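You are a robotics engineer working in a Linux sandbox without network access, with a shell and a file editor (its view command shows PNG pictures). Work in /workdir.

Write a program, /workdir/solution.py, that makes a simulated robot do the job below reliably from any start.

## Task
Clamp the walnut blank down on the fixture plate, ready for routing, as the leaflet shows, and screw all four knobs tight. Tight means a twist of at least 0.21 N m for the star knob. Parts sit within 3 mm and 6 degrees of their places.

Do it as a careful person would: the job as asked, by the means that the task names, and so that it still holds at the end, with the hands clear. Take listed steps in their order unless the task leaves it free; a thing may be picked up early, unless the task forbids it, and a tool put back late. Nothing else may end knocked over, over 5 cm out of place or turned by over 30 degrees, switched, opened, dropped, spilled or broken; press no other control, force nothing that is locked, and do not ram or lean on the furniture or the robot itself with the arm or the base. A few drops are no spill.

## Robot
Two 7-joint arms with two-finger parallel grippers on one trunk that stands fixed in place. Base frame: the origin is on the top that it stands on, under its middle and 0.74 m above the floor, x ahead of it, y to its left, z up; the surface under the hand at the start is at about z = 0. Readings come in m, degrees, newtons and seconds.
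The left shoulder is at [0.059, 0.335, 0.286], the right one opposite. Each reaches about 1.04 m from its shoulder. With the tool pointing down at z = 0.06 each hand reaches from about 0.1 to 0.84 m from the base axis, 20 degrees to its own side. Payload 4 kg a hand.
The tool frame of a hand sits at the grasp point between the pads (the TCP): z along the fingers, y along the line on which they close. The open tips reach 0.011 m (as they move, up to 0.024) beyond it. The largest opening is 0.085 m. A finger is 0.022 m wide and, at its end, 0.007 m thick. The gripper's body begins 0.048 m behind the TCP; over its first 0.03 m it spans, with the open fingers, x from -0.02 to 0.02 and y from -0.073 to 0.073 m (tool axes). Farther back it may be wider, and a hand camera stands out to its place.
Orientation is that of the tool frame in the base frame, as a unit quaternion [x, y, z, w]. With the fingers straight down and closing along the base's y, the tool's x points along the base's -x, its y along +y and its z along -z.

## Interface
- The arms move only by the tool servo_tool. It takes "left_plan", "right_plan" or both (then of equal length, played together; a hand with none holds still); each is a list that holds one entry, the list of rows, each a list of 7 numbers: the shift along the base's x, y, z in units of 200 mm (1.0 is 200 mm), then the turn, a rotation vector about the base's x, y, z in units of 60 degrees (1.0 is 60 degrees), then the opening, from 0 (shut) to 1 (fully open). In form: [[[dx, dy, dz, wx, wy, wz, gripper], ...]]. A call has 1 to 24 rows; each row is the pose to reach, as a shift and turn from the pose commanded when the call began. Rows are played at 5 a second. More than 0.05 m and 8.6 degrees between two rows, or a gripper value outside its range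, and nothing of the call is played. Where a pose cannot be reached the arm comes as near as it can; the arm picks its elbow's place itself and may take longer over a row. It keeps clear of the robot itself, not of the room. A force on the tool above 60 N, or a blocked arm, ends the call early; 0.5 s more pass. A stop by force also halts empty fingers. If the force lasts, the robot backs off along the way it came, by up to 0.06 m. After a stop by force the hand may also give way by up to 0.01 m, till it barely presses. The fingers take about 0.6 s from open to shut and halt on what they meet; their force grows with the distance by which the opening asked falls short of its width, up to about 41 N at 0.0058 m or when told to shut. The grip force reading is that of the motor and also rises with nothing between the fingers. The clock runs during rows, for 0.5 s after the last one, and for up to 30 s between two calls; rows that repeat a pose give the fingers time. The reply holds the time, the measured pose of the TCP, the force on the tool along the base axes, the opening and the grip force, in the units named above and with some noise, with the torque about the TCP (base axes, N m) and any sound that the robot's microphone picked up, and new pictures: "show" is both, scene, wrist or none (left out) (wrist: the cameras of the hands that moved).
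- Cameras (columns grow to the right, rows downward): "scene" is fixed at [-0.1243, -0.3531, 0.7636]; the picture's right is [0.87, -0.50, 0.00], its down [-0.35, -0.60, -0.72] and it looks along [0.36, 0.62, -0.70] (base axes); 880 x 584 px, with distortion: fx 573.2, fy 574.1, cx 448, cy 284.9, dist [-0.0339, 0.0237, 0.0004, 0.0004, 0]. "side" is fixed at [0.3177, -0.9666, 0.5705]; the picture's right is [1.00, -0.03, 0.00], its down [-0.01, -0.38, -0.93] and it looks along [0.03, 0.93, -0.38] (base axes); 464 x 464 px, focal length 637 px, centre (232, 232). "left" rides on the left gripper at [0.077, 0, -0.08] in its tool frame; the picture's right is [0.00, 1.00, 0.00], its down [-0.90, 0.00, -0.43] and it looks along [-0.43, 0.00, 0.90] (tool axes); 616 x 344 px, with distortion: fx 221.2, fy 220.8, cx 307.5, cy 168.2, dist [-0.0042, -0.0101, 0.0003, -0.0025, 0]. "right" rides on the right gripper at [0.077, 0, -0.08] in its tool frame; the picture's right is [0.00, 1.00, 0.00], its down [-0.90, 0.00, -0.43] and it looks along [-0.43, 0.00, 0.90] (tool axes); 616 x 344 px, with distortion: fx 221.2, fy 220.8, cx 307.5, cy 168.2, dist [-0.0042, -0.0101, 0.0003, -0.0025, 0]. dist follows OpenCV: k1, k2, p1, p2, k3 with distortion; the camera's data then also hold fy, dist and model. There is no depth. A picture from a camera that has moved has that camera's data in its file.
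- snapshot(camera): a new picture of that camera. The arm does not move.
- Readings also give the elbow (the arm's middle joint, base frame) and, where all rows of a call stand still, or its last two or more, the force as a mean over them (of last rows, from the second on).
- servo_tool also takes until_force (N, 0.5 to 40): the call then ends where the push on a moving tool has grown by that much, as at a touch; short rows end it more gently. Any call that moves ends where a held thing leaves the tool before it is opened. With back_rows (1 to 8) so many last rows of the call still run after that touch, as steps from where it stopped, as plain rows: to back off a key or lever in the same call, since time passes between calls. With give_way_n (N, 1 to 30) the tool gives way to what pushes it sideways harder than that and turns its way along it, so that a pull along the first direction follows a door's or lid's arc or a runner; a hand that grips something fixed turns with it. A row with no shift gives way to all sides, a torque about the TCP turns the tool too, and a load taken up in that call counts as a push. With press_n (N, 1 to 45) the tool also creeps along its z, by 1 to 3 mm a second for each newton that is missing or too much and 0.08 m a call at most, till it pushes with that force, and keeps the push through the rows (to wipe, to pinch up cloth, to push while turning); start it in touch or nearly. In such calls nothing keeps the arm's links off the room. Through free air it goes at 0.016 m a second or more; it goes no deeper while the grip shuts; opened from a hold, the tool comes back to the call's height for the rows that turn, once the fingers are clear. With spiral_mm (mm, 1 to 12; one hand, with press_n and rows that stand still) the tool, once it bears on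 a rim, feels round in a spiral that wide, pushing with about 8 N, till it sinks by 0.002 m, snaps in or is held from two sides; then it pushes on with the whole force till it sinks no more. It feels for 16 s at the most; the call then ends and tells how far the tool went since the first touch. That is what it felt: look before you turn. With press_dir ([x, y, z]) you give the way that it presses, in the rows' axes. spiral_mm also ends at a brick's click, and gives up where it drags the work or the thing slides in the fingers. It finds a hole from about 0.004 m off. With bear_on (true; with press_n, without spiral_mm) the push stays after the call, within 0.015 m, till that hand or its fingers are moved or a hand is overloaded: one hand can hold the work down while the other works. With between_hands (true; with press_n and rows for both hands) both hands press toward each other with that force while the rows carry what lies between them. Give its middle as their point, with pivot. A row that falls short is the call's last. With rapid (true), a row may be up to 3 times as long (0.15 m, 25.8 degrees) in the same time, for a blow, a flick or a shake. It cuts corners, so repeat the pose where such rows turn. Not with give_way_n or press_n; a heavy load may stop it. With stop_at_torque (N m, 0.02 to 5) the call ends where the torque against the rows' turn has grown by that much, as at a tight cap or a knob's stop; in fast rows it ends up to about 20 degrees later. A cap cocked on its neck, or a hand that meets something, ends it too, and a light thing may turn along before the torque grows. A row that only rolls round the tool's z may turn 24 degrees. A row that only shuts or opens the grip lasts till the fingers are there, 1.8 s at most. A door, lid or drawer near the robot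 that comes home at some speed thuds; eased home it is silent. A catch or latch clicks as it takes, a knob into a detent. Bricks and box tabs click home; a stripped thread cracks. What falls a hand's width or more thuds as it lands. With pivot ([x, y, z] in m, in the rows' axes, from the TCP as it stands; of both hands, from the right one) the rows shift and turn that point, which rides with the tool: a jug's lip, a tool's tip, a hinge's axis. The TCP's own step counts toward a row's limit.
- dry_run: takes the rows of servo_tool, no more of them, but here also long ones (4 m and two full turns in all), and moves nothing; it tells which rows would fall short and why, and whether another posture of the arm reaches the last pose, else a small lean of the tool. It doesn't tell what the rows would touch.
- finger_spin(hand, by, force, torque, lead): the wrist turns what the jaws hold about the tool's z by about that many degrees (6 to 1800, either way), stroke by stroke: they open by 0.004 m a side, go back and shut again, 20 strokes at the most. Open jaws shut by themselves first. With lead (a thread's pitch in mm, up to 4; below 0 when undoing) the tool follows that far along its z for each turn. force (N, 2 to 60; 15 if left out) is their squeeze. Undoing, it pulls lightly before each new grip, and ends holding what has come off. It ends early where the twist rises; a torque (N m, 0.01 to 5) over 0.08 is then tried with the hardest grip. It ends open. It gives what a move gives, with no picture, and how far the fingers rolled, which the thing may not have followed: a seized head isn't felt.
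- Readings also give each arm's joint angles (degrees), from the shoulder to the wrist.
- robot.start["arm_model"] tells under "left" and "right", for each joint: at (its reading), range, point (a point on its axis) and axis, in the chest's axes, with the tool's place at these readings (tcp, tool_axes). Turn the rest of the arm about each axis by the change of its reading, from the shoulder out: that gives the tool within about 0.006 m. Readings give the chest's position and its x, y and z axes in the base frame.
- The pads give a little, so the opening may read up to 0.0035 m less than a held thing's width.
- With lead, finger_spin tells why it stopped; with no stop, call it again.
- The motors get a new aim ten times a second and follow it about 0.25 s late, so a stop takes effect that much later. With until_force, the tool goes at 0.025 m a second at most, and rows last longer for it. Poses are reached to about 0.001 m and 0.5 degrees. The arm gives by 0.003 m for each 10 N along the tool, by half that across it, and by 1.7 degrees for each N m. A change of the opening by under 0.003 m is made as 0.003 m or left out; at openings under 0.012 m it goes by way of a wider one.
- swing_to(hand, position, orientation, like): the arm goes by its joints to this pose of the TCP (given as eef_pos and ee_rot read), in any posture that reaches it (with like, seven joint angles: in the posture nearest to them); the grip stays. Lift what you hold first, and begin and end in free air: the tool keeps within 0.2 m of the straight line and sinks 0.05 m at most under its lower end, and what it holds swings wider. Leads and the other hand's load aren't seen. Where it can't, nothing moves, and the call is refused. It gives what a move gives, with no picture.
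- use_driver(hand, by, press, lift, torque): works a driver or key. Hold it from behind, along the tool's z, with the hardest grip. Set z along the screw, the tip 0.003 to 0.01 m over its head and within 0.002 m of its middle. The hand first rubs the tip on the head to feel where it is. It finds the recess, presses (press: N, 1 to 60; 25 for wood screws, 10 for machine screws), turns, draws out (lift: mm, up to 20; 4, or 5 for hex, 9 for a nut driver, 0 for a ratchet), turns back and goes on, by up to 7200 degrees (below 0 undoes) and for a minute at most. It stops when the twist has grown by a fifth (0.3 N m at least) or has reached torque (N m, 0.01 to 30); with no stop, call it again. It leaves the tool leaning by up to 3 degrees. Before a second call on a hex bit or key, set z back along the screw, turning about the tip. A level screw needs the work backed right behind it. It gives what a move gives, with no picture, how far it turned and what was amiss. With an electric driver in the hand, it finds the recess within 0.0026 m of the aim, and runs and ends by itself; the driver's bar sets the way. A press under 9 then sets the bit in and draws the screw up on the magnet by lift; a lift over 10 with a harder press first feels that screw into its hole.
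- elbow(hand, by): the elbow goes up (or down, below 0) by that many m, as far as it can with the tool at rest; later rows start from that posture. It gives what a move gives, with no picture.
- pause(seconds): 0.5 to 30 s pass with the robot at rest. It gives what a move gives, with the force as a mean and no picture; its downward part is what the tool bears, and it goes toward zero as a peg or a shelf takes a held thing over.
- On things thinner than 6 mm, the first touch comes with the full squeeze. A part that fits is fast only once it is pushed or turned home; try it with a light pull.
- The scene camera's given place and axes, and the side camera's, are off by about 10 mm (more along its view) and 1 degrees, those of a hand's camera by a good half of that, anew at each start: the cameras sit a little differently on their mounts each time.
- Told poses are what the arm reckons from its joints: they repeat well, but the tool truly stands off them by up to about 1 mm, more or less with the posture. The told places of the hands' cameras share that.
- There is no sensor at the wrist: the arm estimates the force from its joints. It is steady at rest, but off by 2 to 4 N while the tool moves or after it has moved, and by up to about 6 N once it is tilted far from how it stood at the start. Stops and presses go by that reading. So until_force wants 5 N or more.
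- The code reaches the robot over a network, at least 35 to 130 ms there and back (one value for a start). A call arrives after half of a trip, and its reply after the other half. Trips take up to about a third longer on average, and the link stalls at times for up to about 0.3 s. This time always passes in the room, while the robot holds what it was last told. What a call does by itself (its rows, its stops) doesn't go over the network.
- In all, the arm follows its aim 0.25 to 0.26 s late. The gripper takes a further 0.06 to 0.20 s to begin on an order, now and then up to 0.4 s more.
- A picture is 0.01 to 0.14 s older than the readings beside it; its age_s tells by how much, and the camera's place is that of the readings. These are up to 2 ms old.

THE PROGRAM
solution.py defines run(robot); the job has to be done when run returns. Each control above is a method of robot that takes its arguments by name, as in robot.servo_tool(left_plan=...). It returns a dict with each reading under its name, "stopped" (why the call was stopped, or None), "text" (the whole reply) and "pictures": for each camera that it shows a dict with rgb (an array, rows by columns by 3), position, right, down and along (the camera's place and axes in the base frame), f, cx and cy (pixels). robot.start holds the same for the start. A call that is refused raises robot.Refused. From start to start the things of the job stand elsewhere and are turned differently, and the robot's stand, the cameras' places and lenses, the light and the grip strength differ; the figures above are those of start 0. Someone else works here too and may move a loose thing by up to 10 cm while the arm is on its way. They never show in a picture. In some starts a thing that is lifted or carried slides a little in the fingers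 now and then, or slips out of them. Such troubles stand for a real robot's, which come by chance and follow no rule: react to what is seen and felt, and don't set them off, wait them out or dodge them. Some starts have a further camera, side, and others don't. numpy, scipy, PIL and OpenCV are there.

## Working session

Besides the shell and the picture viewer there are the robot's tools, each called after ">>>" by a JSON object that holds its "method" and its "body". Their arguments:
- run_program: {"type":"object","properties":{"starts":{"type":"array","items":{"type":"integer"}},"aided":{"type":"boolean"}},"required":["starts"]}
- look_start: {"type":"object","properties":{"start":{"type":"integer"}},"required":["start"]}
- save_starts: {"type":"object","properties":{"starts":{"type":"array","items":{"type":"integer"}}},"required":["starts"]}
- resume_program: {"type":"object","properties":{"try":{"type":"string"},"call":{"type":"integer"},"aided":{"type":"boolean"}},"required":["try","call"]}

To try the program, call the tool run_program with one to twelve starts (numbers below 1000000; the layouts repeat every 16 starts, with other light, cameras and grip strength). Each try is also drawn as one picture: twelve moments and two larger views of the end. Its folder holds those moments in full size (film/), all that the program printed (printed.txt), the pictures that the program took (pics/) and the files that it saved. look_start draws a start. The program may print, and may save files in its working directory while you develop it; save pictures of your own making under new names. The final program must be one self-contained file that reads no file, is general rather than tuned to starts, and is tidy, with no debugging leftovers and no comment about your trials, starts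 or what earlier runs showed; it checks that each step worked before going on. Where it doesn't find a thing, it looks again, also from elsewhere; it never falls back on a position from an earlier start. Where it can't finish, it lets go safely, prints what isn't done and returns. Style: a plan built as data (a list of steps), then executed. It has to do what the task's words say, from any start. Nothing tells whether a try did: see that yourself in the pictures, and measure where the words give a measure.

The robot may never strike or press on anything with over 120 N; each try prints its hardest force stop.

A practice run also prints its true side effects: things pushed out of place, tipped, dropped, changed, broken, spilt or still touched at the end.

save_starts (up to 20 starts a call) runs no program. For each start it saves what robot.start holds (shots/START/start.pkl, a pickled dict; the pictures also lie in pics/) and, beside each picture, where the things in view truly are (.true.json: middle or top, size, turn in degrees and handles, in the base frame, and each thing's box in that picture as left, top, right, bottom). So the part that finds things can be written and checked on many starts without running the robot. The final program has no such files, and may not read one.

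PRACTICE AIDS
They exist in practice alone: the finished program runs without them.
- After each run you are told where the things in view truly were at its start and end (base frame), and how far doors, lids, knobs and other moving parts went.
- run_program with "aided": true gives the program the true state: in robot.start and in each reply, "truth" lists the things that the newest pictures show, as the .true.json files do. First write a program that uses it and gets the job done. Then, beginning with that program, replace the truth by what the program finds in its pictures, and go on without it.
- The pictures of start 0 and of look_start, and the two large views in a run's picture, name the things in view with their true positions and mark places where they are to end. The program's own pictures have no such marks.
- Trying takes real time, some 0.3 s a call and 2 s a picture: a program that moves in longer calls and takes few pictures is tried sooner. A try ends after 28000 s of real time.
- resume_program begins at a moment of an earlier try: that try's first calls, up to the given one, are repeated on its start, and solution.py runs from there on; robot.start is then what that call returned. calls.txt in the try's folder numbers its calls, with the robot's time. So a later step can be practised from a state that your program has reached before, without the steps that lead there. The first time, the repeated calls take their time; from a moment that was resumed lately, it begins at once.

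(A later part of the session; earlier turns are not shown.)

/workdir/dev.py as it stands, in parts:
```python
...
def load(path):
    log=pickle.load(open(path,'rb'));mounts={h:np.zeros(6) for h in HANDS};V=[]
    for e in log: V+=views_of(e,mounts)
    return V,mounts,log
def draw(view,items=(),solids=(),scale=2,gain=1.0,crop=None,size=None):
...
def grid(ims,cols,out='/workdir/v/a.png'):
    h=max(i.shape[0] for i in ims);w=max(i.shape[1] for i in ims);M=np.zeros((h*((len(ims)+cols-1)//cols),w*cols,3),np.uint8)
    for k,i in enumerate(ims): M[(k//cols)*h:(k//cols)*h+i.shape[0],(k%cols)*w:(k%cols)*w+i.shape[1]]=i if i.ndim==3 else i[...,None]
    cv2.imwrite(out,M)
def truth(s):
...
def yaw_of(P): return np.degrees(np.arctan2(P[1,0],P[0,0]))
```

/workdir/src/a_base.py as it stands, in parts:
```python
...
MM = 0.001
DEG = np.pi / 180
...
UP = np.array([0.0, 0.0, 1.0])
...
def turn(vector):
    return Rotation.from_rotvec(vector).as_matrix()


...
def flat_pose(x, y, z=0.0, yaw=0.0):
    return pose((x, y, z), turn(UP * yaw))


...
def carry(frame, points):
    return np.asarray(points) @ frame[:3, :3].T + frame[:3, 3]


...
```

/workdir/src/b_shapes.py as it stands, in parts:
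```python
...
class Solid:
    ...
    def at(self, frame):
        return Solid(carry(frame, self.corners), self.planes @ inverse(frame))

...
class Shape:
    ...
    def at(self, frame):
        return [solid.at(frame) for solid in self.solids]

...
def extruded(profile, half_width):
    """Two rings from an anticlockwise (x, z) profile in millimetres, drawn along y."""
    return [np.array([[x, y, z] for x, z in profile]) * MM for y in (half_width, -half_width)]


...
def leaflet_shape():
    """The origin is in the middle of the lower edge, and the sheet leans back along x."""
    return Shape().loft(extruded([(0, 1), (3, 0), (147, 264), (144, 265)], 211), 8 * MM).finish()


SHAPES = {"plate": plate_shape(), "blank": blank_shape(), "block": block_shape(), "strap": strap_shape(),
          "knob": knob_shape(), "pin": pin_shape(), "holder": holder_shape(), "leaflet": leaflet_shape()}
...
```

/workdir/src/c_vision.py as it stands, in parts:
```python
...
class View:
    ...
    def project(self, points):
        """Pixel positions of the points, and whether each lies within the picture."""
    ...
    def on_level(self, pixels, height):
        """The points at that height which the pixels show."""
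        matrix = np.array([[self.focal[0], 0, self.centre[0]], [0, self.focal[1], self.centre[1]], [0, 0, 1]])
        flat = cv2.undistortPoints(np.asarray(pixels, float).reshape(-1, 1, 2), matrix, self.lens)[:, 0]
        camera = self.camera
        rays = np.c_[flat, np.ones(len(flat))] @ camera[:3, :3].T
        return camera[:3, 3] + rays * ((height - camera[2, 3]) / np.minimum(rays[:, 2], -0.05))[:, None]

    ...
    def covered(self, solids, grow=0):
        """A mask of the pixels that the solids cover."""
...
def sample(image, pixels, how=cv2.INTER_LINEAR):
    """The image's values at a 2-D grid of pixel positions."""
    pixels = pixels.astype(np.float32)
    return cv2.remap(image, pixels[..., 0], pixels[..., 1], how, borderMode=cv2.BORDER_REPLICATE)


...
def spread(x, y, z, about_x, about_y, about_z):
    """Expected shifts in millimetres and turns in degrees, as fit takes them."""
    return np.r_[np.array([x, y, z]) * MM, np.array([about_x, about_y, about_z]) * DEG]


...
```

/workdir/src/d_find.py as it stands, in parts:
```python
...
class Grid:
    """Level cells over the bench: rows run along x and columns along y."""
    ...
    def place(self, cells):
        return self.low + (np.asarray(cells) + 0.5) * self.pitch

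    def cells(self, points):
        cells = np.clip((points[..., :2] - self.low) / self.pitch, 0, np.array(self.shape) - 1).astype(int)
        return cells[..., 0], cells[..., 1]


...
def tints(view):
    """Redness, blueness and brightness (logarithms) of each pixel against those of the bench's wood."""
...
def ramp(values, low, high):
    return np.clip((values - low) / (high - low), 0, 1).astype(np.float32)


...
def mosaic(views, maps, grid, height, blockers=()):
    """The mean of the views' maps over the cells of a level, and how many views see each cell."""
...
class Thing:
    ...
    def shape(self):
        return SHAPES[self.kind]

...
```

```bash
cd /workdir && cat dev.py t5.py solution.py; ls runs runs/007_start17; ls shots/0 shots/0/pics
```

```text
import glob,pickle,time,json,sys
for f in sorted(glob.glob('/workdir/src/[a-y]_*.py')): exec(compile(open(f).read(),f,'exec'))
np.set_printoptions(precision=2,suppress=True,linewidth=160)
def tool_of(e,h): return pose(e[h+'_eef_pos'],Rotation.from_quat(e[h+'_ee_rot']).as_matrix())
_st=pickle.load(open('/workdir/shots/0/start.pkl','rb'));CH={h:Chain(_st['arm_model'][h],np.array(_st['chest position'])) for h in HANDS}
def views_of(e,mounts):
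    V=[]
    for h in HANDS:
        if h in e['pictures']:
            arms=[]
            for g in HANDS:
                L=CH[g].links(np.radians(e[g+'_joint angles']))[0]
                arms+=[rod(L[k],L[k+1],ARM_RADIUS) for k in range(3 if g==h else 4)]
                if g!=h: arms+=[s.at(tool_of(e,g)) for s in finger_solids(0.085)+[PALM]+HOUSINGS[:4]]
            V.append(View(e['pictures'][h],h,tool_of(e,h),e[h+'_finger_gap'],mounts,arms))
    return V
def load(path):
    log=pickle.load(open(path,'rb'));mounts={h:np.zeros(6) for h in HANDS};V=[]
    for e in log: V+=views_of(e,mounts)
    return V,mounts,log
def draw(view,items=(),solids=(),scale=2,gain=1.0,crop=None,size=None):
    im=np.clip(view.rgb[...,::-1]*gain,0,255).astype(np.uint8);o=np.zeros(2)
    if crop is not None:
        c,half=crop;c=np.clip(np.round(c).astype(int),half,view.size-half);o=c-half
        im=im[o[1]:o[1]+2*half,o[0]:o[0]+2*half]
        if size: scale=size/(2*half)
    im=cv2.resize(im,None,fx=scale,fy=scale,interpolation=cv2.INTER_CUBIC)
    f=lambda p:np.round(((p-o)+0.5)*scale-0.5).astype(int)
    for it in items:
        sh=SHAPES[it[0]] if isinstance(it[0],str) else it[0];P=it[1];col=it[2] if len(it)>2 else (0,255,0)
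        ch,_=sh.outline(carry(inverse(P),view.camera[:3,3]));pts=carry(P,sh.points[ch]);pts=pts[view.sees(pts)]
        if len(pts):
            for p in f(view.project(pts)[0]): cv2.circle(im,tuple(map(int,p)),1 if scale>2.5 else 0,col,-1)
    for s in solids:
        cs=s.corners[carry(inverse(view.camera),s.corners)[:,2]>0.005]
        if len(cs)>2: cv2.polylines(im,[cv2.convexHull(f(view.project(cs)[0]).astype(np.int32))],True,(0,255,255),1)
    return im
def grid(ims,cols,out='/workdir/v/a.png'):
    h=max(i.shape[0] for i in ims);w=max(i.shape[1] for i in ims);M=np.zeros((h*((len(ims)+cols-1)//cols),w*cols,3),np.uint8)
    for k,i in enumerate(ims): M[(k//cols)*h:(k//cols)*h+i.shape[0],(k%cols)*w:(k%cols)*w+i.shape[1]]=i if i.ndim==3 else i[...,None]
    cv2.imwrite(out,M)
def truth(s):
    T={}
    for f in glob.glob(f'/workdir/shots/{s%16}/pics/*.true.json'):
        for t in json.load(open(f))['things']: T[(t['name'],tuple(t['centre']))]=t
    out=[]
    for t in T.values():
        k={'strap clamp':'strap','star knob':'knob','heel block':'block','walnut blank':'blank','locating pin':'pin'}.get(t['name'])
        if not k: continue
        P=flat_pose(*t['centre'][:2],0.004 if k=='pin' else 0,(t['yaw']+{'strap':-90,'knob':90}.get(k,0))*DEG)
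        if k=='strap': P=P@flat_pose(0.0065,0)
        out.append((k,P))
    return out
def yaw_of(P): return np.degrees(np.arctan2(P[1,0],P[0,0]))
from dev import *
cal=pickle.load(open('cal.pkl','rb'))
def check(s,V,P,tol):
    T=truth(s);pins=[p for k,p in T if k=='pin'];T=T+[('holder',flat_pose(*((pins[0]+pins[1])/2)[:2,3],0,np.pi/2))]
    out=[];t=time.time()
    for kind in LOOKS:
        F=find_things(kind,V,SHAPES['plate'].at(P) if P is not None else []);G=[Thing(k,p) for k,p in T if k==kind];tp=[];fp=[]
        for f in F:
            g=min(G,key=lambda g:np.linalg.norm(g.middle-f.middle)) if G else None
            if g and np.linalg.norm(g.middle-f.middle)<tol:
                per={'strap':360,'knob':60}.get(kind,180);dy=(yaw_of(f.pose)-yaw_of(g.pose)+per/2)%per-per/2
                tp.append('%d%s'%(f.score*100,'(%.0f°)'%dy if abs(dy)>6 else ''));G.remove(g)
            elif f.score>0.3: fp.append('%d@%.2f,%.2f'%(f.score*100,*f.middle[:2]))
        miss=[g for g in G if any(v.sees(carry(g.pose,g.shape.corners)).mean()>0.9 for v in V)]
        out.append(kind[:3]+' '+' '.join(tp)+(' FP '+' '.join(fp) if fp else '')+(' MISS '+' '.join('%.2f,%.2f'%tuple(g.middle[:2]) for g in miss) if miss else ''))
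    print(s,' | '.join(out),'%.0fs'%(time.time()-t))
if __name__=='__main__':
  for s in (17,26,30,21):
    V,m,log=load(f'runs/007_start{s}/log.pkl');m.update(cal[s][0]);check(s,V,cal[s][1],0.006)
  for s in list(range(32,52)):
    st=pickle.load(open(f'shots/{s}/start.pkl','rb'));m={h:np.zeros(6) for h in HANDS}
    V=views_of(st,m)
    for v in V[:1] if s%2 else V[1:]: check(s,[v],None,0.02)
"""Clamp the walnut blank on the fixture plate: pins, blank, heel blocks, straps, knobs.

Poses are 4x4 matrices in the base frame, lengths are metres, and angles are
radians unless a name or a comment says degrees.
"""
import itertools
from dataclasses import dataclass, field

import cv2
import numpy as np
from scipy.optimize import least_squares
from scipy.spatial import ConvexHull
from scipy.spatial.transform import Rotation

MM = 0.001
DEG = np.pi / 180
HANDS = ("left", "right")
UP = np.array([0.0, 0.0, 1.0])


class Trouble(Exception):
    """A step did not go as planned."""


# ---------------------------------------------------------------- poses

def pose(position=(0, 0, 0), rotation=None):
    out = np.eye(4)
    out[:3, 3] = position
    if rotation is not None:
        out[:3, :3] = rotation
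    return out


def turn(vector):
    return Rotation.from_rotvec(vector).as_matrix()


def turn_vector(rotation):
    return Rotation.from_matrix(rotation).as_rotvec()


def flat_pose(x, y, z=0.0, yaw=0.0):
    return pose((x, y, z), turn(UP * yaw))


def inverse(frame):
    return pose(-frame[:3, :3].T @ frame[:3, 3], frame[:3, :3].T)


def carry(frame, points):
    return np.asarray(points) @ frame[:3, :3].T + frame[:3, 3]


def shifted(frame, by):
    return pose(frame[:3, 3] + by, frame[:3, :3])


def raised(frame, height):
    return shifted(frame, UP * height)


def nudged(frame, step):
    """The frame after a small shift and turn (six numbers) along its own axes."""
    return frame @ pose(step[:3], turn(step[3:]))


def difference(frame, other):
    """The six numbers that nudge frame onto other."""
    between = inverse(frame) @ other
    return np.r_[between[:3, 3], turn_vector(between[:3, :3])]


def flat_distance(a, b):
    return float(np.linalg.norm(a[:2, 3] - b[:2, 3]))


def unit(vectors):
    return vectors / np.maximum(np.linalg.norm(vectors, axis=-1, keepdims=True), 1e-12)


def wrap(angle):
    return (angle + np.pi) % (2 * np.pi) - np.pi


def pointing_down(yaw, tilt=0.0):
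    """Tool axes with the fingers down, turned about the upright and leaning about the closing line."""
    return turn(UP * yaw) @ turn([0, tilt, 0]) @ np.diag([-1.0, 1.0, -1.0])


# ---------------------------------------------------------------- kinematics

class Chain:
    """The joints of one arm, solved for many poses at once with the elbow upright."""

    FREE = [0, 1, 3, 4, 5, 6]

    def __init__(self, model, chest):
        self.home = np.radians(model["at"])
        self.limits = np.radians(model["range"])
        self.points = np.array(model["point"]) + chest
        self.axes = unit(np.array(model["axis"]))
        axes = Rotation.from_matrix(np.array(model["tool_axes"]).T).as_matrix()
        self.tool = pose(np.array(model["tcp"]) + chest, axes)
        self.shoulder = np.r_[self.points[0, :2], self.points[1, 2]]
        self.upper = np.linalg.norm(self.points[3] - self.points[1])
        self.fore = np.linalg.norm(self.points[5] - self.points[3])
        self.hand = np.linalg.norm(self.tool[:3, 3] - self.points[5])

    def forward(self, joints):
        """Tool poses, and each joint's point and axis, for rows of joint angles."""
        joints = np.atleast_2d(joints)
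        frame = np.tile(np.eye(4), (len(joints), 1, 1))
        points, axes = [], []
        for k, (point, axis) in enumerate(zip(self.points, self.axes)):
            points.append(frame[:, :3, :3] @ point + frame[:, :3, 3])
            axes.append(frame[:, :3, :3] @ axis)
            step = np.tile(np.eye(4), (len(joints), 1, 1))
            step[:, :3, :3] = turn(np.outer(joints[:, k] - self.home[k], axis))
            step[:, :3, 3] = point - step[:, :3, :3] @ point
            frame = frame @ step
        return frame @ self.tool, np.stack(points, 1), np.stack(axes, 1)

    def solve(self, tools):
        """Joint angles for the tool poses, and how far (radians) each stays inside its limits."""
        tools = np.asarray(tools).reshape(-1, 4, 4)
        wrist = tools[:, :3, 3] - self.hand * tools[:, :3, 2] - self.shoulder
        reach = np.clip(np.linalg.norm(wrist, axis=1), 0.15, self.upper + self.fore - 0.002)
        bend = np.arccos((reach ** 2 - self.upper ** 2 - self.fore ** 2) / (2 * self.upper * self.fore))
        lean = np.arctan2(np.hypot(wrist[:, 0], wrist[:, 1]), wrist[:, 2])
        joints = np.zeros((len(tools), 7))
        joints[:, 0] = np.arctan2(wrist[:, 1], wrist[:, 0]) * self.axes[0, 2]
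        joints[:, 1] = lean - np.arctan2(self.fore * np.sin(bend), self.upper + self.fore * np.cos(bend))
        joints[:, 3] = bend
        joints[:, 5] = np.maximum(np.pi - joints[:, 1] - bend, 0.5)
        now, _, axes = self.forward(joints)
        sine = np.sum(np.cross(now[:, :3, 0], tools[:, :3, 0]) * axes[:, 6], 1)
        joints[:, 6] = np.arctan2(sine, np.sum(now[:, :3, 0] * tools[:, :3, 0], 1))
        for _ in range(10):
            now, points, axes = self.forward(joints)
            miss = np.c_[tools[:, :3, 3] - now[:, :3, 3],
                         turn_vector(tools[:, :3, :3] @ now[:, :3, :3].transpose(0, 2, 1))]
            slopes = np.concatenate([np.cross(axes, now[:, None, :3, 3] - points), axes], 2)[:, self.FREE]
            normal = slopes @ slopes.transpose(0, 2, 1) + 1e-5 * np.eye(6)
            step = np.linalg.solve(normal, slopes @ miss[..., None])[..., 0]
            joints[:, self.FREE] += np.clip(step, -0.5, 0.5)
        joints = wrap(joints)
        room = np.minimum(joints - self.limits[:, 0], self.limits[:, 1] - joints).min(1)
        room = np.minimum(room, np.minimum(joints[:, 3], joints[:, 5]) - 15 * DEG)
        return joints, np.where(np.linalg.norm(miss, axis=1) < 1e-3, room, -1.0)

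import pickle,time
def run(robot):
    st=robot.start
    ch={h:Chain(st['arm_model'][h],np.array(st['chest position'])) for h in HANDS}
    log=[dict(hand='start',**st)]
    last=[st]
    def swing(h,T):
        q,room=ch[h].solve(T)
        if room[0]<0: print('no ik',T[:3,3]); return
        t=time.time()
        try: r=robot.swing_to(hand=h,position=list(T[:3,3]),orientation=list(Rotation.from_matrix(T[:3,:3]).as_quat()),like=list(np.degrees(q[0])))
        except robot.Refused as e: print('refused',e); return
        print(h,np.round(T[:3,3],2),'dq',np.round(np.degrees(q[0])-last[0][h+'_joint angles']),'err',np.round(np.degrees(q[0])-r[h+'_joint angles'],1),'dt %.1f real %.1f'%(r['t']-last[0]['t'],time.time()-t),r['stopped'])
        last[0]=r
    def pic(h):
        t=time.time()
        r=robot.servo_tool(**{h+'_plan':[[[0,0,0,0,0,0,1]]]},show='wrist')
        log.append(dict(hand=h,**r)); print('pic dt %.1f real %.1f'%(r['t']-last[0]['t'],time.time()-t)); last[0]=r
    swing('right',pose((0.25,-0.45,0.38),pointing_down(100*DEG)))
    for p,yaw,tilt in (((0.33,0.40,0.36),180,15),((0.35,0.22,0.36),-110,15),((0.33,0.1,0.34),100,15),((0.27,0.25,0.34),180,0)):
        swing('left',pose(p,pointing_down(yaw*DEG,tilt*DEG))); pic('left')
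    swing('left',pose((0.27,0.40,0.38),pointing_down(180*DEG)))
    for p,yaw,tilt in (((0.36,-0.42,0.34),160,15),((0.36,-0.22,0.34),100,15),((0.33,-0.08,0.34),-100,15),((0.27,-0.18,0.34),180,0)):
        swing('right',pose(p,pointing_down(yaw*DEG,tilt*DEG))); pic('right')
    for d in ([0.15,0.1,-0.1,0,0,90],[-0.15,-0.1,0.1,0,0,-90]):
        n=11
        r=robot.servo_tool(right_plan=[[[*(np.array(d[:3])/0.2*k/n),*(np.array(d[3:])/60*k/n),1] for k in range(1,n+1)]],show='none')
        print(r['right_joint angles'],r['t']-last[0]['t']);last[0]=r
    pickle.dump(log,open('log.pkl','wb'))
runs:
002_start9
003_start0
004_start0
005_start0
006_start8
007_start17
007_start21
007_start26
007_start30

runs/007_start17:
calls.txt
film
film.png
log.pkl
pics
printed.txt
solution.py
shots/0:
pics
start.pkl

shots/0/pics:
000_left.json
000_left.png
000_left.true.json
000_right.json
000_right.png
000_right.true.json
000_scene.json
000_scene.png
000_scene.true.json
000_side.json
000_side.png
000_side.true.json
```

View /workdir/start0/pics/000_scene.png

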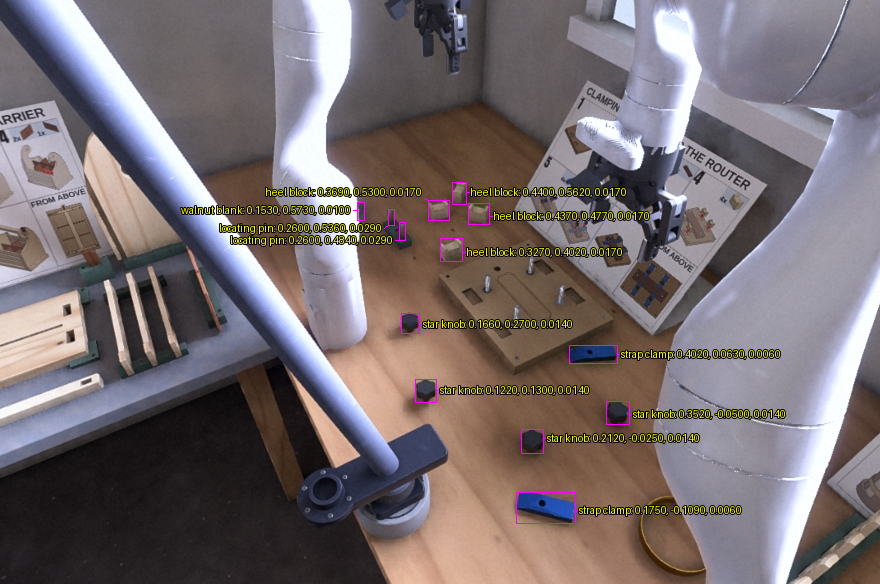

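View /workdir/runs/007_start17/film.png

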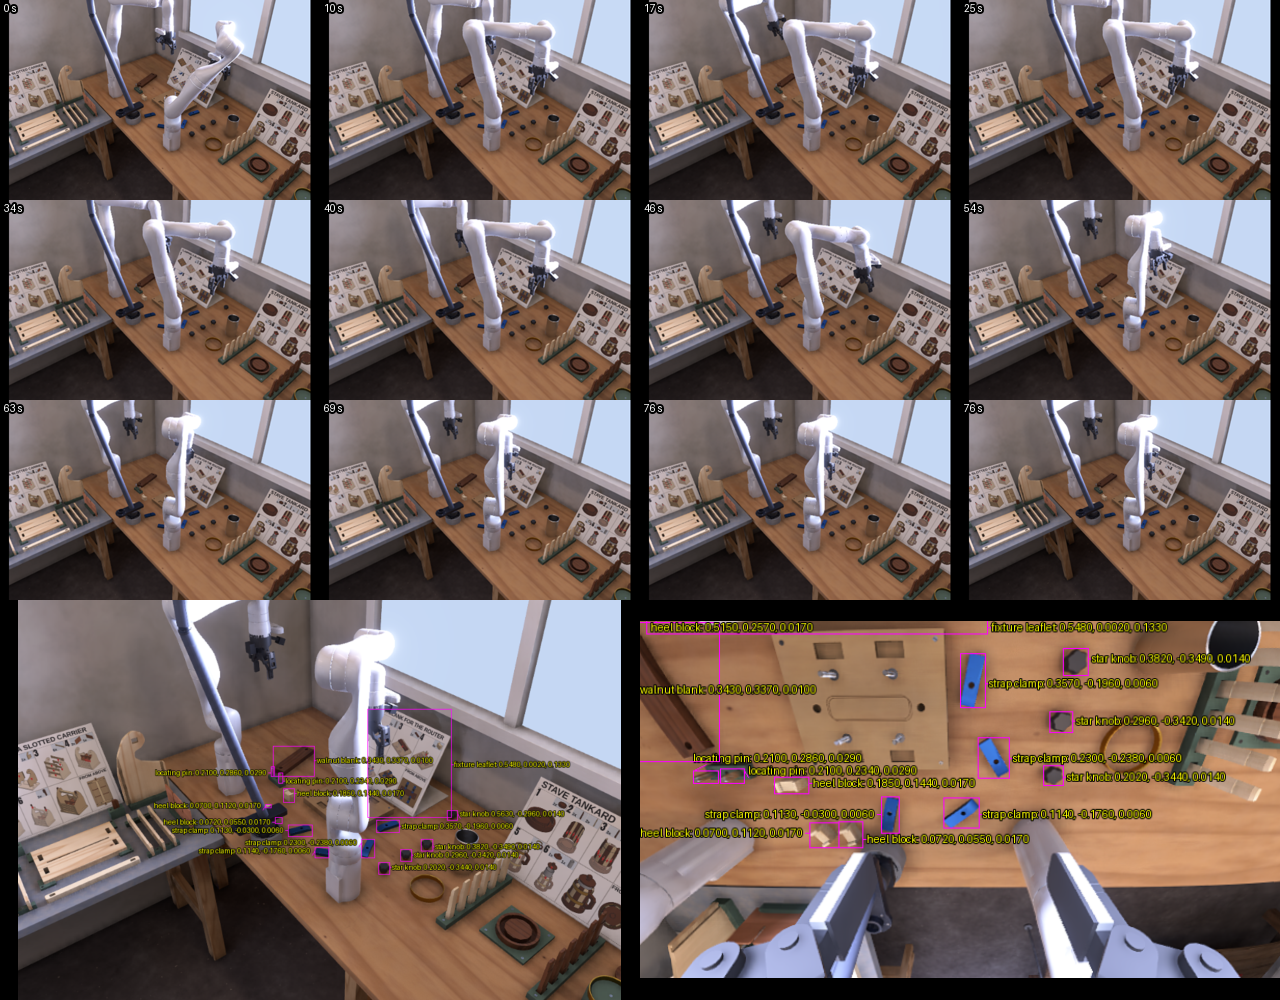

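```bash
cd /workdir && cat shots/0/pics/000_scene.true.json | head -c 3500; echo; cat runs/007_start17/calls.txt | head; python3 -c "
import pickle
s=pickle.load(open('shots/0/start.pkl','rb'));print(s.keys());print(s['text']);print(s['pictures'].keys())"
```

```text
{"time_s": 0.0, "things": [{"name": "locating pin", "centre": [0.26, 0.536, 0.029], "size": [0.012, 0.012, 0.05], "yaw": -90.0, "tilt": 0, "foot_top_z": [0.004, 0.054], "box": [388, 209, 394, 225]}, {"name": "locating pin", "centre": [0.26, 0.484, 0.029], "size": [0.012, 0.012, 0.05], "yaw": -90.0, "tilt": 0, "foot_top_z": [0.004, 0.054], "box": [399, 222, 405, 240]}, {"name": "walnut blank", "centre": [0.153, 0.573, 0.01], "size": [0.2, 0.056, 0.019], "yaw": 50.0, "tilt": 0, "foot_top_z": [0.0, 0.019], "box": [357, 202, 364, 220]}, {"name": "heel block", "centre": [0.44, 0.562, 0.017], "size": [0.04, 0.02, 0.033], "yaw": 44.0, "tilt": 0, "foot_top_z": [0.0, 0.033], "box": [452, 182, 466, 204]}, {"name": "strap clamp", "centre": [0.525, -0.042, 0.006], "size": [0.024, 0.075, 0.012], "yaw": 67.0, "tilt": 0, "foot_top_z": [0.0, 0.012]}, {"name": "heel block", "centre": [0.327, 0.402, 0.017], "size": [0.04, 0.02, 0.033], "yaw": 0.0, "tilt": 0, "foot_top_z": [0.0, 0.033], "box": [440, 238, 462, 261]}, {"name": "strap clamp", "centre": [0.402, 0.063, 0.006], "size": [0.024, 0.075, 0.012], "yaw": -115.0, "tilt": 0, "foot_top_z": [0.0, 0.012], "box": [569, 345, 617, 363]}, {"name": "heel block", "centre": [0.369, 0.53, 0.017], "size": [0.04, 0.02, 0.033], "yaw": -12.0, "tilt": 0, "foot_top_z": [0.0, 0.033], "box": [428, 200, 449, 220]}, {"name": "strap clamp", "centre": [0.439, -0.139, 0.006], "size": [0.024, 0.075, 0.012], "yaw": 92.0, "tilt": 0, "foot_top_z": [0.0, 0.012]}, {"name": "heel block", "centre": [0.437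, 0.477, 0.017], "size": [0.04, 0.02, 0.033], "yaw": -48.0, "tilt": 0, "foot_top_z": [0.0, 0.033], "box": [468, 203, 489, 224]}, {"name": "strap clamp", "centre": [0.175, -0.109, 0.006], "size": [0.024, 0.075, 0.012], "yaw": -135.0, "tilt": 0, "foot_top_z": [0.0, 0.012], "box": [516, 492, 575, 523]}, {"name": "star knob", "centre": [0.166, 0.27, 0.014], "size": [0.03, 0.034, 0.027], "yaw": -86.0, "tilt": 0, "foot_top_z": [0.0, 0.027], "box": [401, 313, 419, 333]}, {"name": "star knob", "centre": [0.212, -0.025, 0.014], "size": [0.03, 0.034, 0.027], "yaw": 27.0, "tilt": 0, "foot_top_z": [0.0, 0.027], "box": [521, 429, 543, 453]}, {"name": "star knob", "centre": [0.122, 0.13, 0.014], "size": [0.03, 0.034, 0.027], "yaw": 35.0, "tilt": 0, "foot_top_z": [0.0, 0.027], "box": [415, 379, 436, 402]}, {"name": "star knob", "centre": [0.352, -0.05, 0.014], "size": [0.03, 0.034, 0.027], "yaw": 128.0, "tilt": 0, "foot_top_z": [0.0, 0.027], "box": [606, 401, 629, 424]}, {"name": "steel liner", "centre": [0.45, -0.228, 0.064], "size": [0.068, 0.067, 0.127], "yaw": -90.0, "tilt": 0, "foot_top_z": [0.0, 0.127]}]}
1 10.0 s swing_to
2 16.7 s swing_to
3 17.5 s servo_tool
4 24.8 s swing_to
5 25.6 s servo_tool
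6 34.5 s swing_to
7 35.3 s servo_tool
8 39.8 s swing_to
9 40.6 s servo_tool
10 43.4 s swing_to
dict_keys(['stopped', 'text', 't', 'left_eef_pos', 'left_ee_rot', 'left_ft_force', 'left_wrist_torque', 'left_finger_gap', 'left_finger_force', 'left_joint angles', 'left_elbow', 'right_eef_pos', 'right_ee_rot', 'right_ft_force', 'right_wrist_torque', 'right_finger_gap', 'right_finger_force', 'right_joint angles', 'right_elbow', 'chest position', 'chest axes', 'pictures', 'arm_model'])
t: 0.0
left_eef_pos: [0.3824, 0.5422, 0.3381]
left_ee_rot: [0.0, 1.0, 0.0, 0.0]
left_ft_force: [0.0, 0.0, 0.0]
left_wrist_torque: [0.0, 0.0, 0.0]
left_finger_gap: 0.0853
left_finger_force: 0.0
left_joint angles: [-10.2, 10.6, 28.8, 89.9, -5.2, 80.7, -140.5]
left_elbow: [0.1378, 0.35, 0.6989]
right_eef_pos: [0.3738, 0.0466, 0.2861]
right_ee_rot: [0.0, 1.0, 0.0, 0.0]
right_ft_force: [0.0, 0.0, 0.0]
right_wrist_torque: [0.0, 0.0, 0.0]
right_finger_gap: 0.0853
right_finger_force: 0.0
right_joint angles: [50.1, 25.9, 0.0, 76.8, 0.0, 77.4, 129.9]
right_elbow: [0.1818, -0.193, 0.6639]
chest position: [-0.0001, -0.0001, 0.286]
chest axes: [[1.0, 0.0, 0.0], [0.0, 1.0, 0.0], [0.0, 0.0, 1.0]]
dict_keys(['scene', 'right', 'left', 'side'])
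```

```bash
cd /workdir && cat > t6.py <<'E'
from dev import *
for s in range(16):
    T={}
    for f in glob.glob(f'shots/{s}/pics/*.true.json')+glob.glob(f'shots/{s+32}/pics/*.true.json'):
        for t in json.load(open(f))['things']: T[t['name']]=t
    print(s,*['%s %s %s %s|'%(k,t['centre'][:2],t['yaw'],t['size'] if s<1 else '') for k,t in T.items() if k not in('strap clamp','star knob','heel block','walnut blank','locating pin') and ('leaflet' in k or 'plate' in k or 'liner' in k)])
cal=pickle.load(open('cal.pkl','rb'))
ims=[]
def wood(v):
    red,blue,light=tints(v)
    return ramp(blue-red,0.42,0.28)*ramp(np.abs(red+blue),0.3,0.2)*ramp(light,-1.3,-0.9)
for s,ks in ((17,(2,6)),(30,(2,3)),(21,(2,7))):
    V,m,log=load(f'runs/007_start{s}/log.pkl');m.update(cal[s][0])
    for k in ks:
        v=V[k];red,blue,light=tints(v)
        ims+=[v.rgb[...,::-1],np.clip(128+(blue-red)*200,0,255).astype(np.uint8),np.clip(128+(blue+red)*400,0,255).astype(np.uint8)]
grid(ims,3)
E
python3 t6.py
```

```text
0 steel liner [0.45, -0.228] -90.0 [0.068, 0.067, 0.127]|
1 fixture leaflet [0.548, 0.002] -88.0 |
2 fixture leaflet [0.574, -0.048] -89.0 |
3 fixture leaflet [0.579, -0.067] -90.0 |
4 fixture leaflet [0.584, -0.03] -90.0 |
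5 fixture leaflet [0.575, -0.032] -91.0 |
6 fixture leaflet [0.565, -0.009] -90.0 |
7 fixture leaflet [0.57, 0.073] -89.0 |
8 fixture leaflet [0.561, 0.02] -88.0 |
9 fixture leaflet [0.584, 0.07] -90.0 |
10 fixture leaflet [0.584, -0.13] -90.0 |
11 fixture leaflet [0.547, 0.032] -89.0 |
12 fixture leaflet [0.584, -0.13] -90.0 | steel liner [0.4, -0.578] -90.0 |
13 fixture leaflet [0.626, 0.142] -90.0 |
14 steel liner [0.45, -0.028] -90.0 |
15 fixture leaflet [0.551, -0.078] -88.0 |
```

View /workdir/v/a.png

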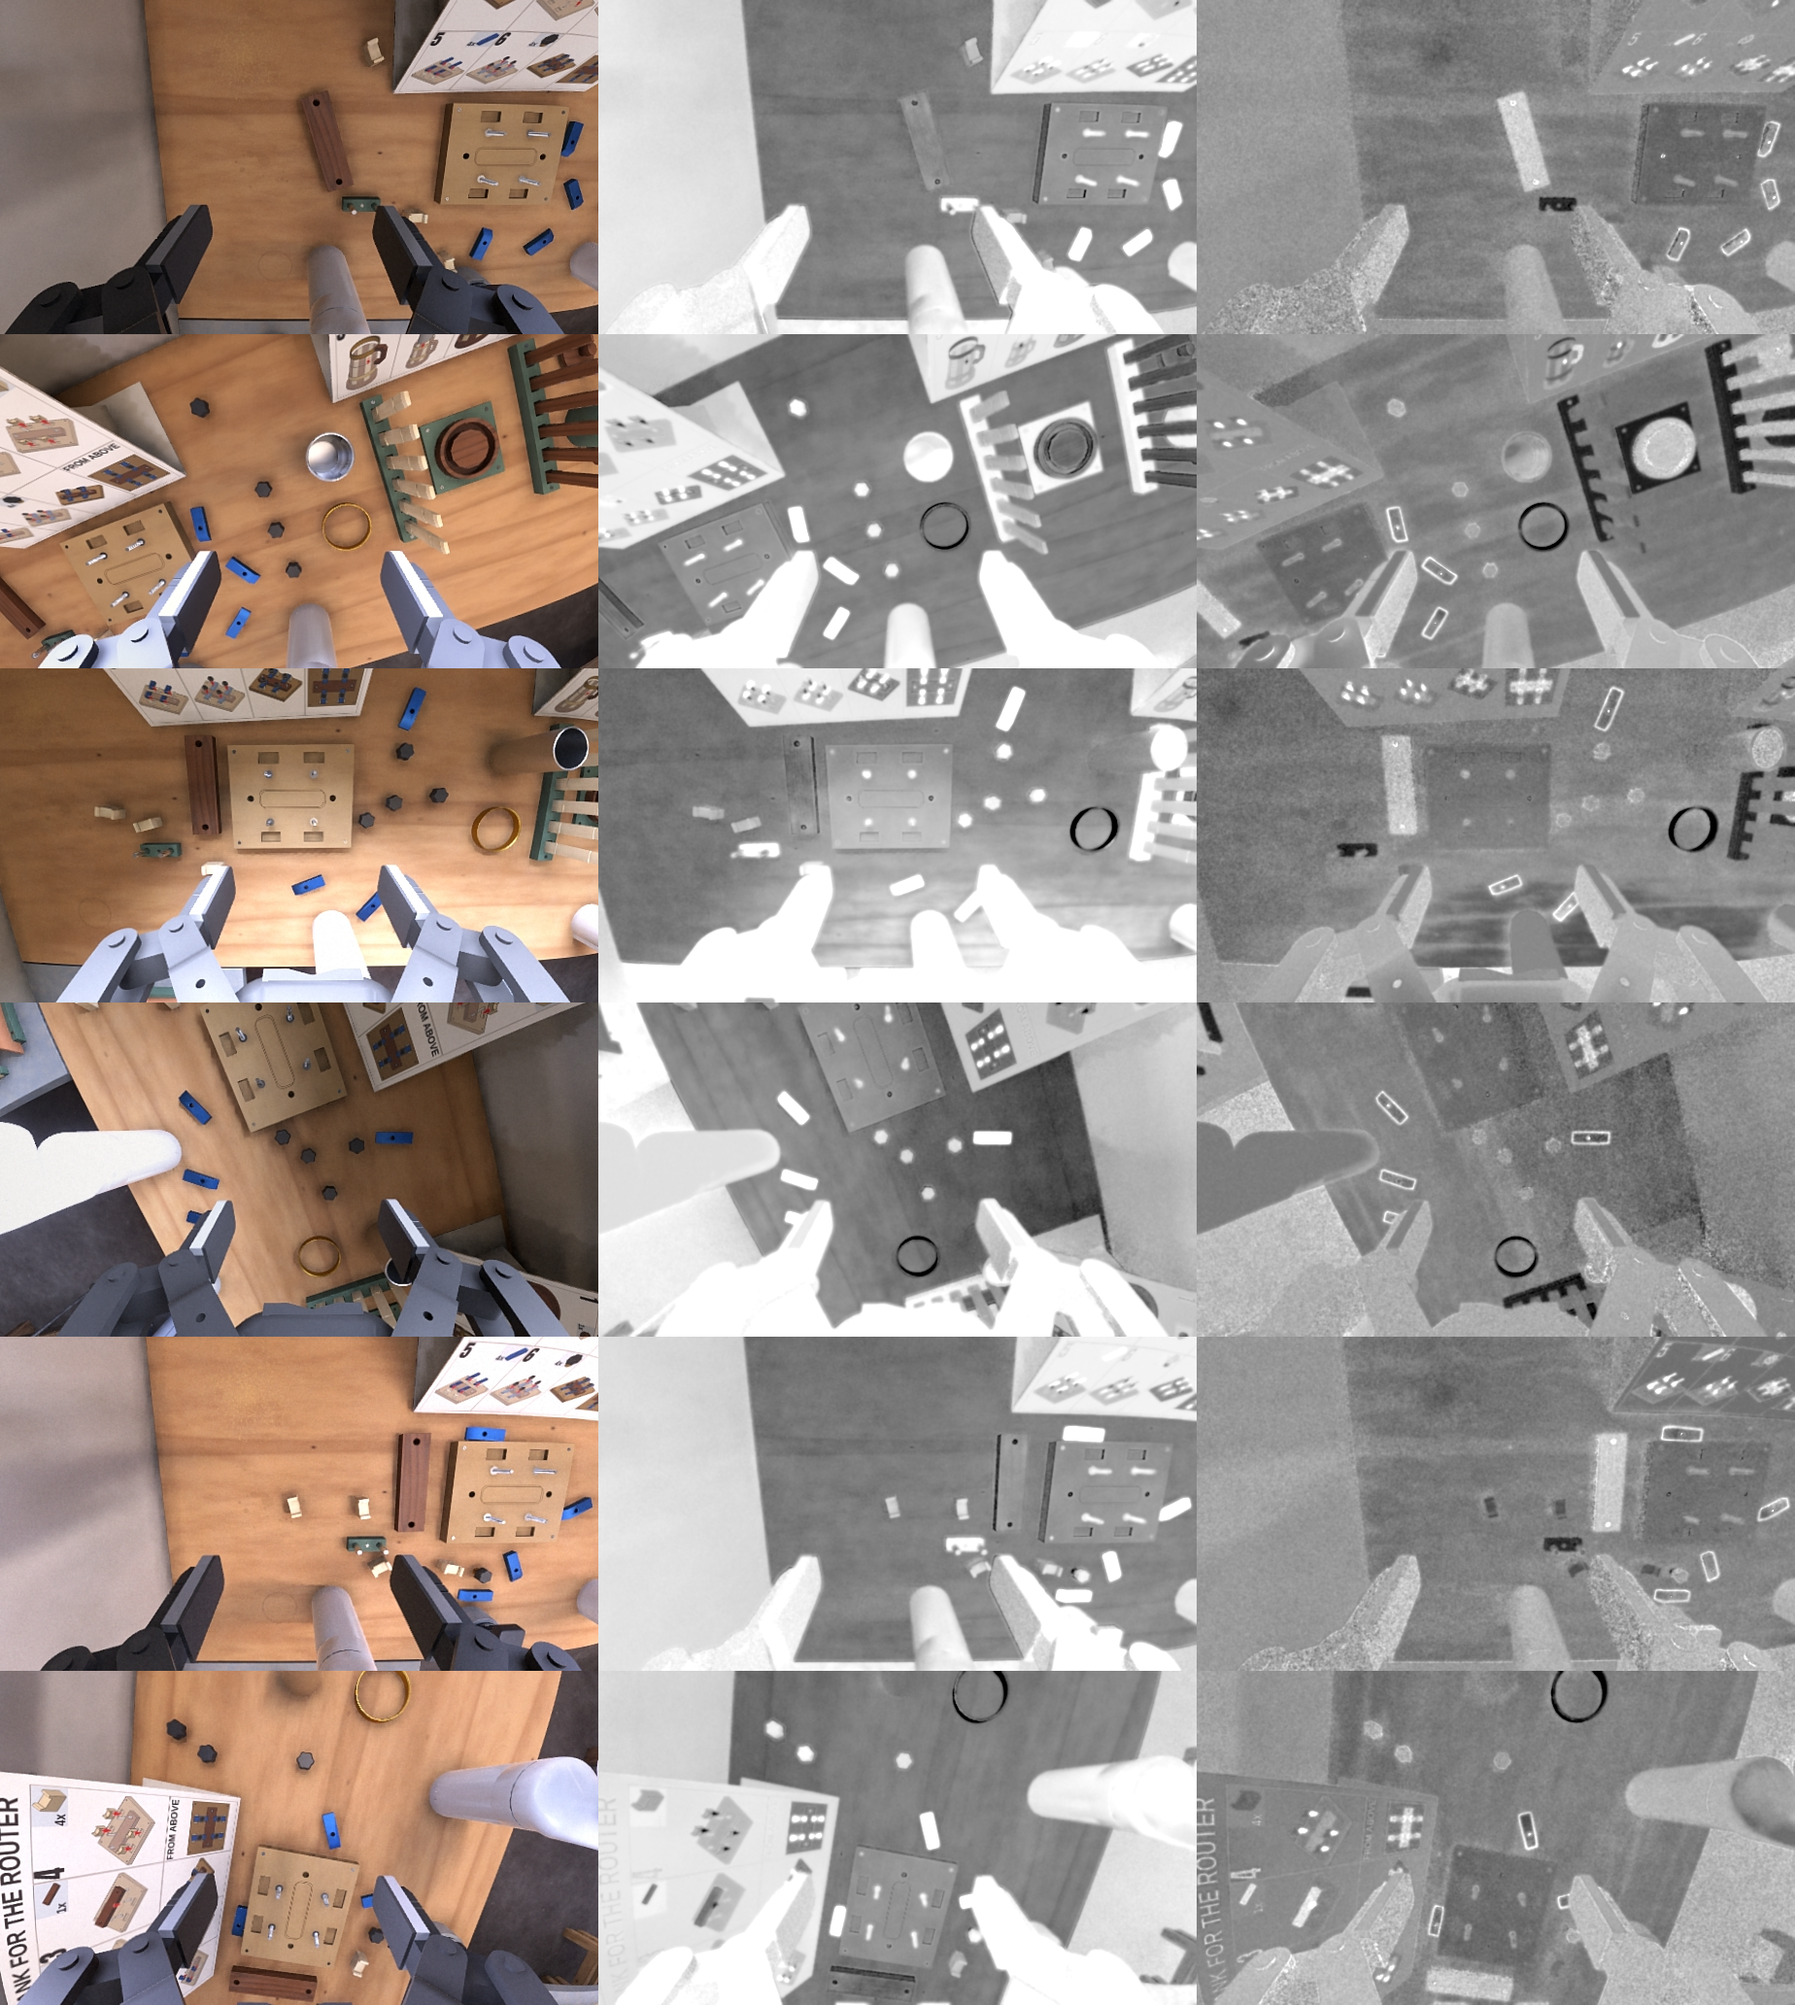

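```bash
cd /workdir && python3 - <<'E'
import re
p='src/b_shapes.py';s=open(p).read()
s=s.replace("extruded([(0, 1), (3, 0), (147, 264), (144, 265)], 211), 8 * MM)","extruded([(0, 0), (193, 0), (147, 264), (144, 265)], 211), 8 * MM)")
open(p,'w').write(s)
E
cat > src/e_room.py <<'E'


# ---------------------------------------------------------------- the surroundings

def wood_map(view):
    """How much each pixel looks like the bare bench, from 0 to 1. Glare counts as bench."""
    red, blue, light = tints(view)
    wood = ramp(blue - red, 0.42, 0.28) * ramp(np.abs(red + blue), 0.32, 0.22) * ramp(light, -1.3, -0.9)
    glare = ramp(view.image[..., 0], 235, 250) * ramp(view.image[..., 1] - view.image[..., 2], 4, 16)
    return np.maximum(wood, glare)


def bare_bench(views, grid):
    """How much each cell looks like bare bench in the view that shows it best, and which cells are seen."""
    levels = [mosaic([view], [wood_map(view)], grid, 0.0) for view in views]
    return np.max([level for level, _ in levels], 0), np.any([count for _, count in levels], 0)


def find_walls(views, plate):
    """The x of the bench's back edge and the y of its left edge, as far as bare wood was seen."""
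    grid = Grid(5 * MM)
    bare = cv2.morphologyEx((bare_bench(views, grid)[0] > 0.5).astype(np.uint8), cv2.MORPH_OPEN, np.ones((5, 5)))
    x, y = grid.place(np.arange(max(grid.shape))[:, None]).T
    x, y = x[:grid.shape[0]], y[:grid.shape[1]]
    rows = bare[:, np.abs(y - plate[1, 3]) < 0.5].sum(1) * grid.pitch > 0.06
    columns = bare[x > 0].sum(0) * grid.pitch > 0.15
    return np.array([max(x[rows], default=plate[0, 3] + 0.2), max(y[columns], default=plate[1, 3] + 0.2)])


def find_leaflet(views, plate):
    """The pose of the leaflet that stands by the plate, found by its footprint, or None."""
    grid = Grid(5 * MM)
    bare, seen = bare_bench(views, grid)
    signed = ((1 - 2 * bare) * seen).astype(np.float32)
    pattern, matches = Grid(5 * MM, (-0.2675, -0.2675), (0.2675, 0.2675)).points(0), []
    near = np.linalg.norm(grid.points(0) - plate[:3, 3], axis=2) < 0.33
    for yaw in np.arange(-30, 31, 2) * DEG:
        x, y = (pattern @ turn(UP * yaw) / MM).transpose(2, 0, 1)[:2]
        y = np.abs(y)
        sheet, front = (0 < x) & (x < 40) & (y < 211), (-25 < x) & (x < 0) & (y < 211)
        rim, beside = sheet & (y > 181), (0 < x) & (x < 40) & (211 < y) & (y < 241)
        kernel = sheet / sheet.sum() - front / front.sum() + 0.5 * (rim / rim.sum() - beside / beside.sum())
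        match = cv2.filter2D(signed, -1, kernel.astype(np.float32) / 3) * near
        cell = np.unravel_index(np.argmax(match), match.shape)
        matches.append((match[cell], flat_pose(*grid.place(cell), yaw=yaw)))
    match, start = max(matches, key=lambda item: item[0])
    if match < 0.5:
        return None
    return fit(SHAPES["leaflet"], start, views, spread(8, 8, 1, 0.2, 0.2, 1.5), start, reaches=(5, 3, 2)).pose


def find_clutter(views, known, walls, grid):
    """Heights over the grid of whatever else stands on the bench: the space that no view sees bare bench through."""
    coarse = Grid(6 * MM)
    heights = np.zeros(coarse.shape, np.float32)
    verdicts = []
    for view in views:
        pixels = np.moveaxis(np.indices(view.rgb.shape[:2])[::-1], 0, -1)
        ground = view.on_level(pixels, 0.0).reshape(pixels.shape[:2] + (3,))
        on_bench = (ground[..., 0] > -0.03) & np.all(ground[..., :2] < walls - 0.015, 2)
        wood = wood_map(view)
        telling = ~view.covered(view.robot, 5)
        clear = cv2.erode(((wood > 0.6) & telling).astype(np.uint8), np.ones((3, 3)))
        blocked = (wood < 0.4) & telling & on_bench & ~view.covered(known, 4)
        verdicts.append(np.dstack([clear, blocked]).astype(np.float32))
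    for height in np.arange(0.01, 0.25, 0.012):
        points, votes = coarse.points(height), 0.0
        for view, verdict in zip(views, verdicts):
            pixels, inside = view.project(points)
            votes = votes + sample(verdict, pixels, cv2.INTER_NEAREST) * inside[..., None]
        heights[(votes[..., 0] == 0) & (votes[..., 1] >= 2)] = height + 0.008
    return heights[coarse.cells(grid.points(0))]
E
cat > t7.py <<'E'
from dev import *
cal=pickle.load(open('cal.pkl','rb'))
ims=[]
for s in (17,26,30,21):
    V,m,log=load(f'runs/007_start{s}/log.pkl');P=cal[s][1]
    t=time.time()
    W0=find_walls(V[:3],P);L0=find_leaflet(V[:3],P)
    m.update(cal[s][0])
    W=find_walls(V,P);L=find_leaflet(V,P)
    c=lambda L:None if L is None else (carry(L,[0.0965,0,0])[:2]*1000,round(yaw_of(L),1))
    print(s,P[:2,3],W0,W,c(L0),c(L),time.time()-t)
    known=SHAPES['plate'].at(P)+SHAPES['leaflet'].at(L)+[x for k,p in truth(s) for x in SHAPES[k].at(p)]
    g=Grid(2*MM);H=find_clutter(V,known,W,g);print(time.time()-t)
    im=cv2.applyColorMap(np.clip(H*1000,0,255).astype(np.uint8),cv2.COLORMAP_JET)
    for so in known:
        c=np.array(g.cells(so.corners))[::-1].T;cv2.polylines(im,[cv2.convexHull(c.astype(np.int32))],True,(255,255,255),1)
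    ims.append(cv2.resize(im[::-1,::-1],None,fx=0.6,fy=0.6));ims.append(draw(V[2],[('leaflet',L)],scale=1)[:300])
grid(ims,2)
E
python3 t7.py
```

```text
17 [ 0.32 -0.03] [0.78 0.7 ] [0.78 0.69] (array([551.1 ,  -0.21]), np.float64(2.3)) (array([622.06,  13.62]), np.float64(10.2)) 0.602506160736084
1.5375072956085205
26 [ 0.32 -0.13] [0.86 0.6 ] [0.86 0.6 ] (array([ 589.61, -137.45]), np.float64(-0.4)) None 0.48310279846191406Traceback (most recent call last):
  File "/workdir/t7.py", line 12, in <module>
    known=SHAPES['plate'].at(P)+SHAPES['leaflet'].at(L)+[x for k,p in truth(s) for x in SHAPES[k].at(p)]
                                ~~~~~~~~~~~~~~~~~~~~^^^
  File "/workdir/src/b_shapes.py", line 89, in at
    return [solid.at(frame) for solid in self.solids]
            ~~~~~~~~^^^^^^^
  File "/workdir/src/b_shapes.py", line 17, in at
    return Solid(carry(frame, self.corners), self.planes @ inverse(frame))
                 ~~~~~^^^^^^^^^^^^^^^^^^^^^
  File "/workdir/src/a_base.py", line 52, in carry
    return np.asarray(points) @ frame[:3, :3].T + frame[:3, 3]
                                ~~~~~^^^^^^^^
TypeError: 'NoneType' object is not subscriptable
```

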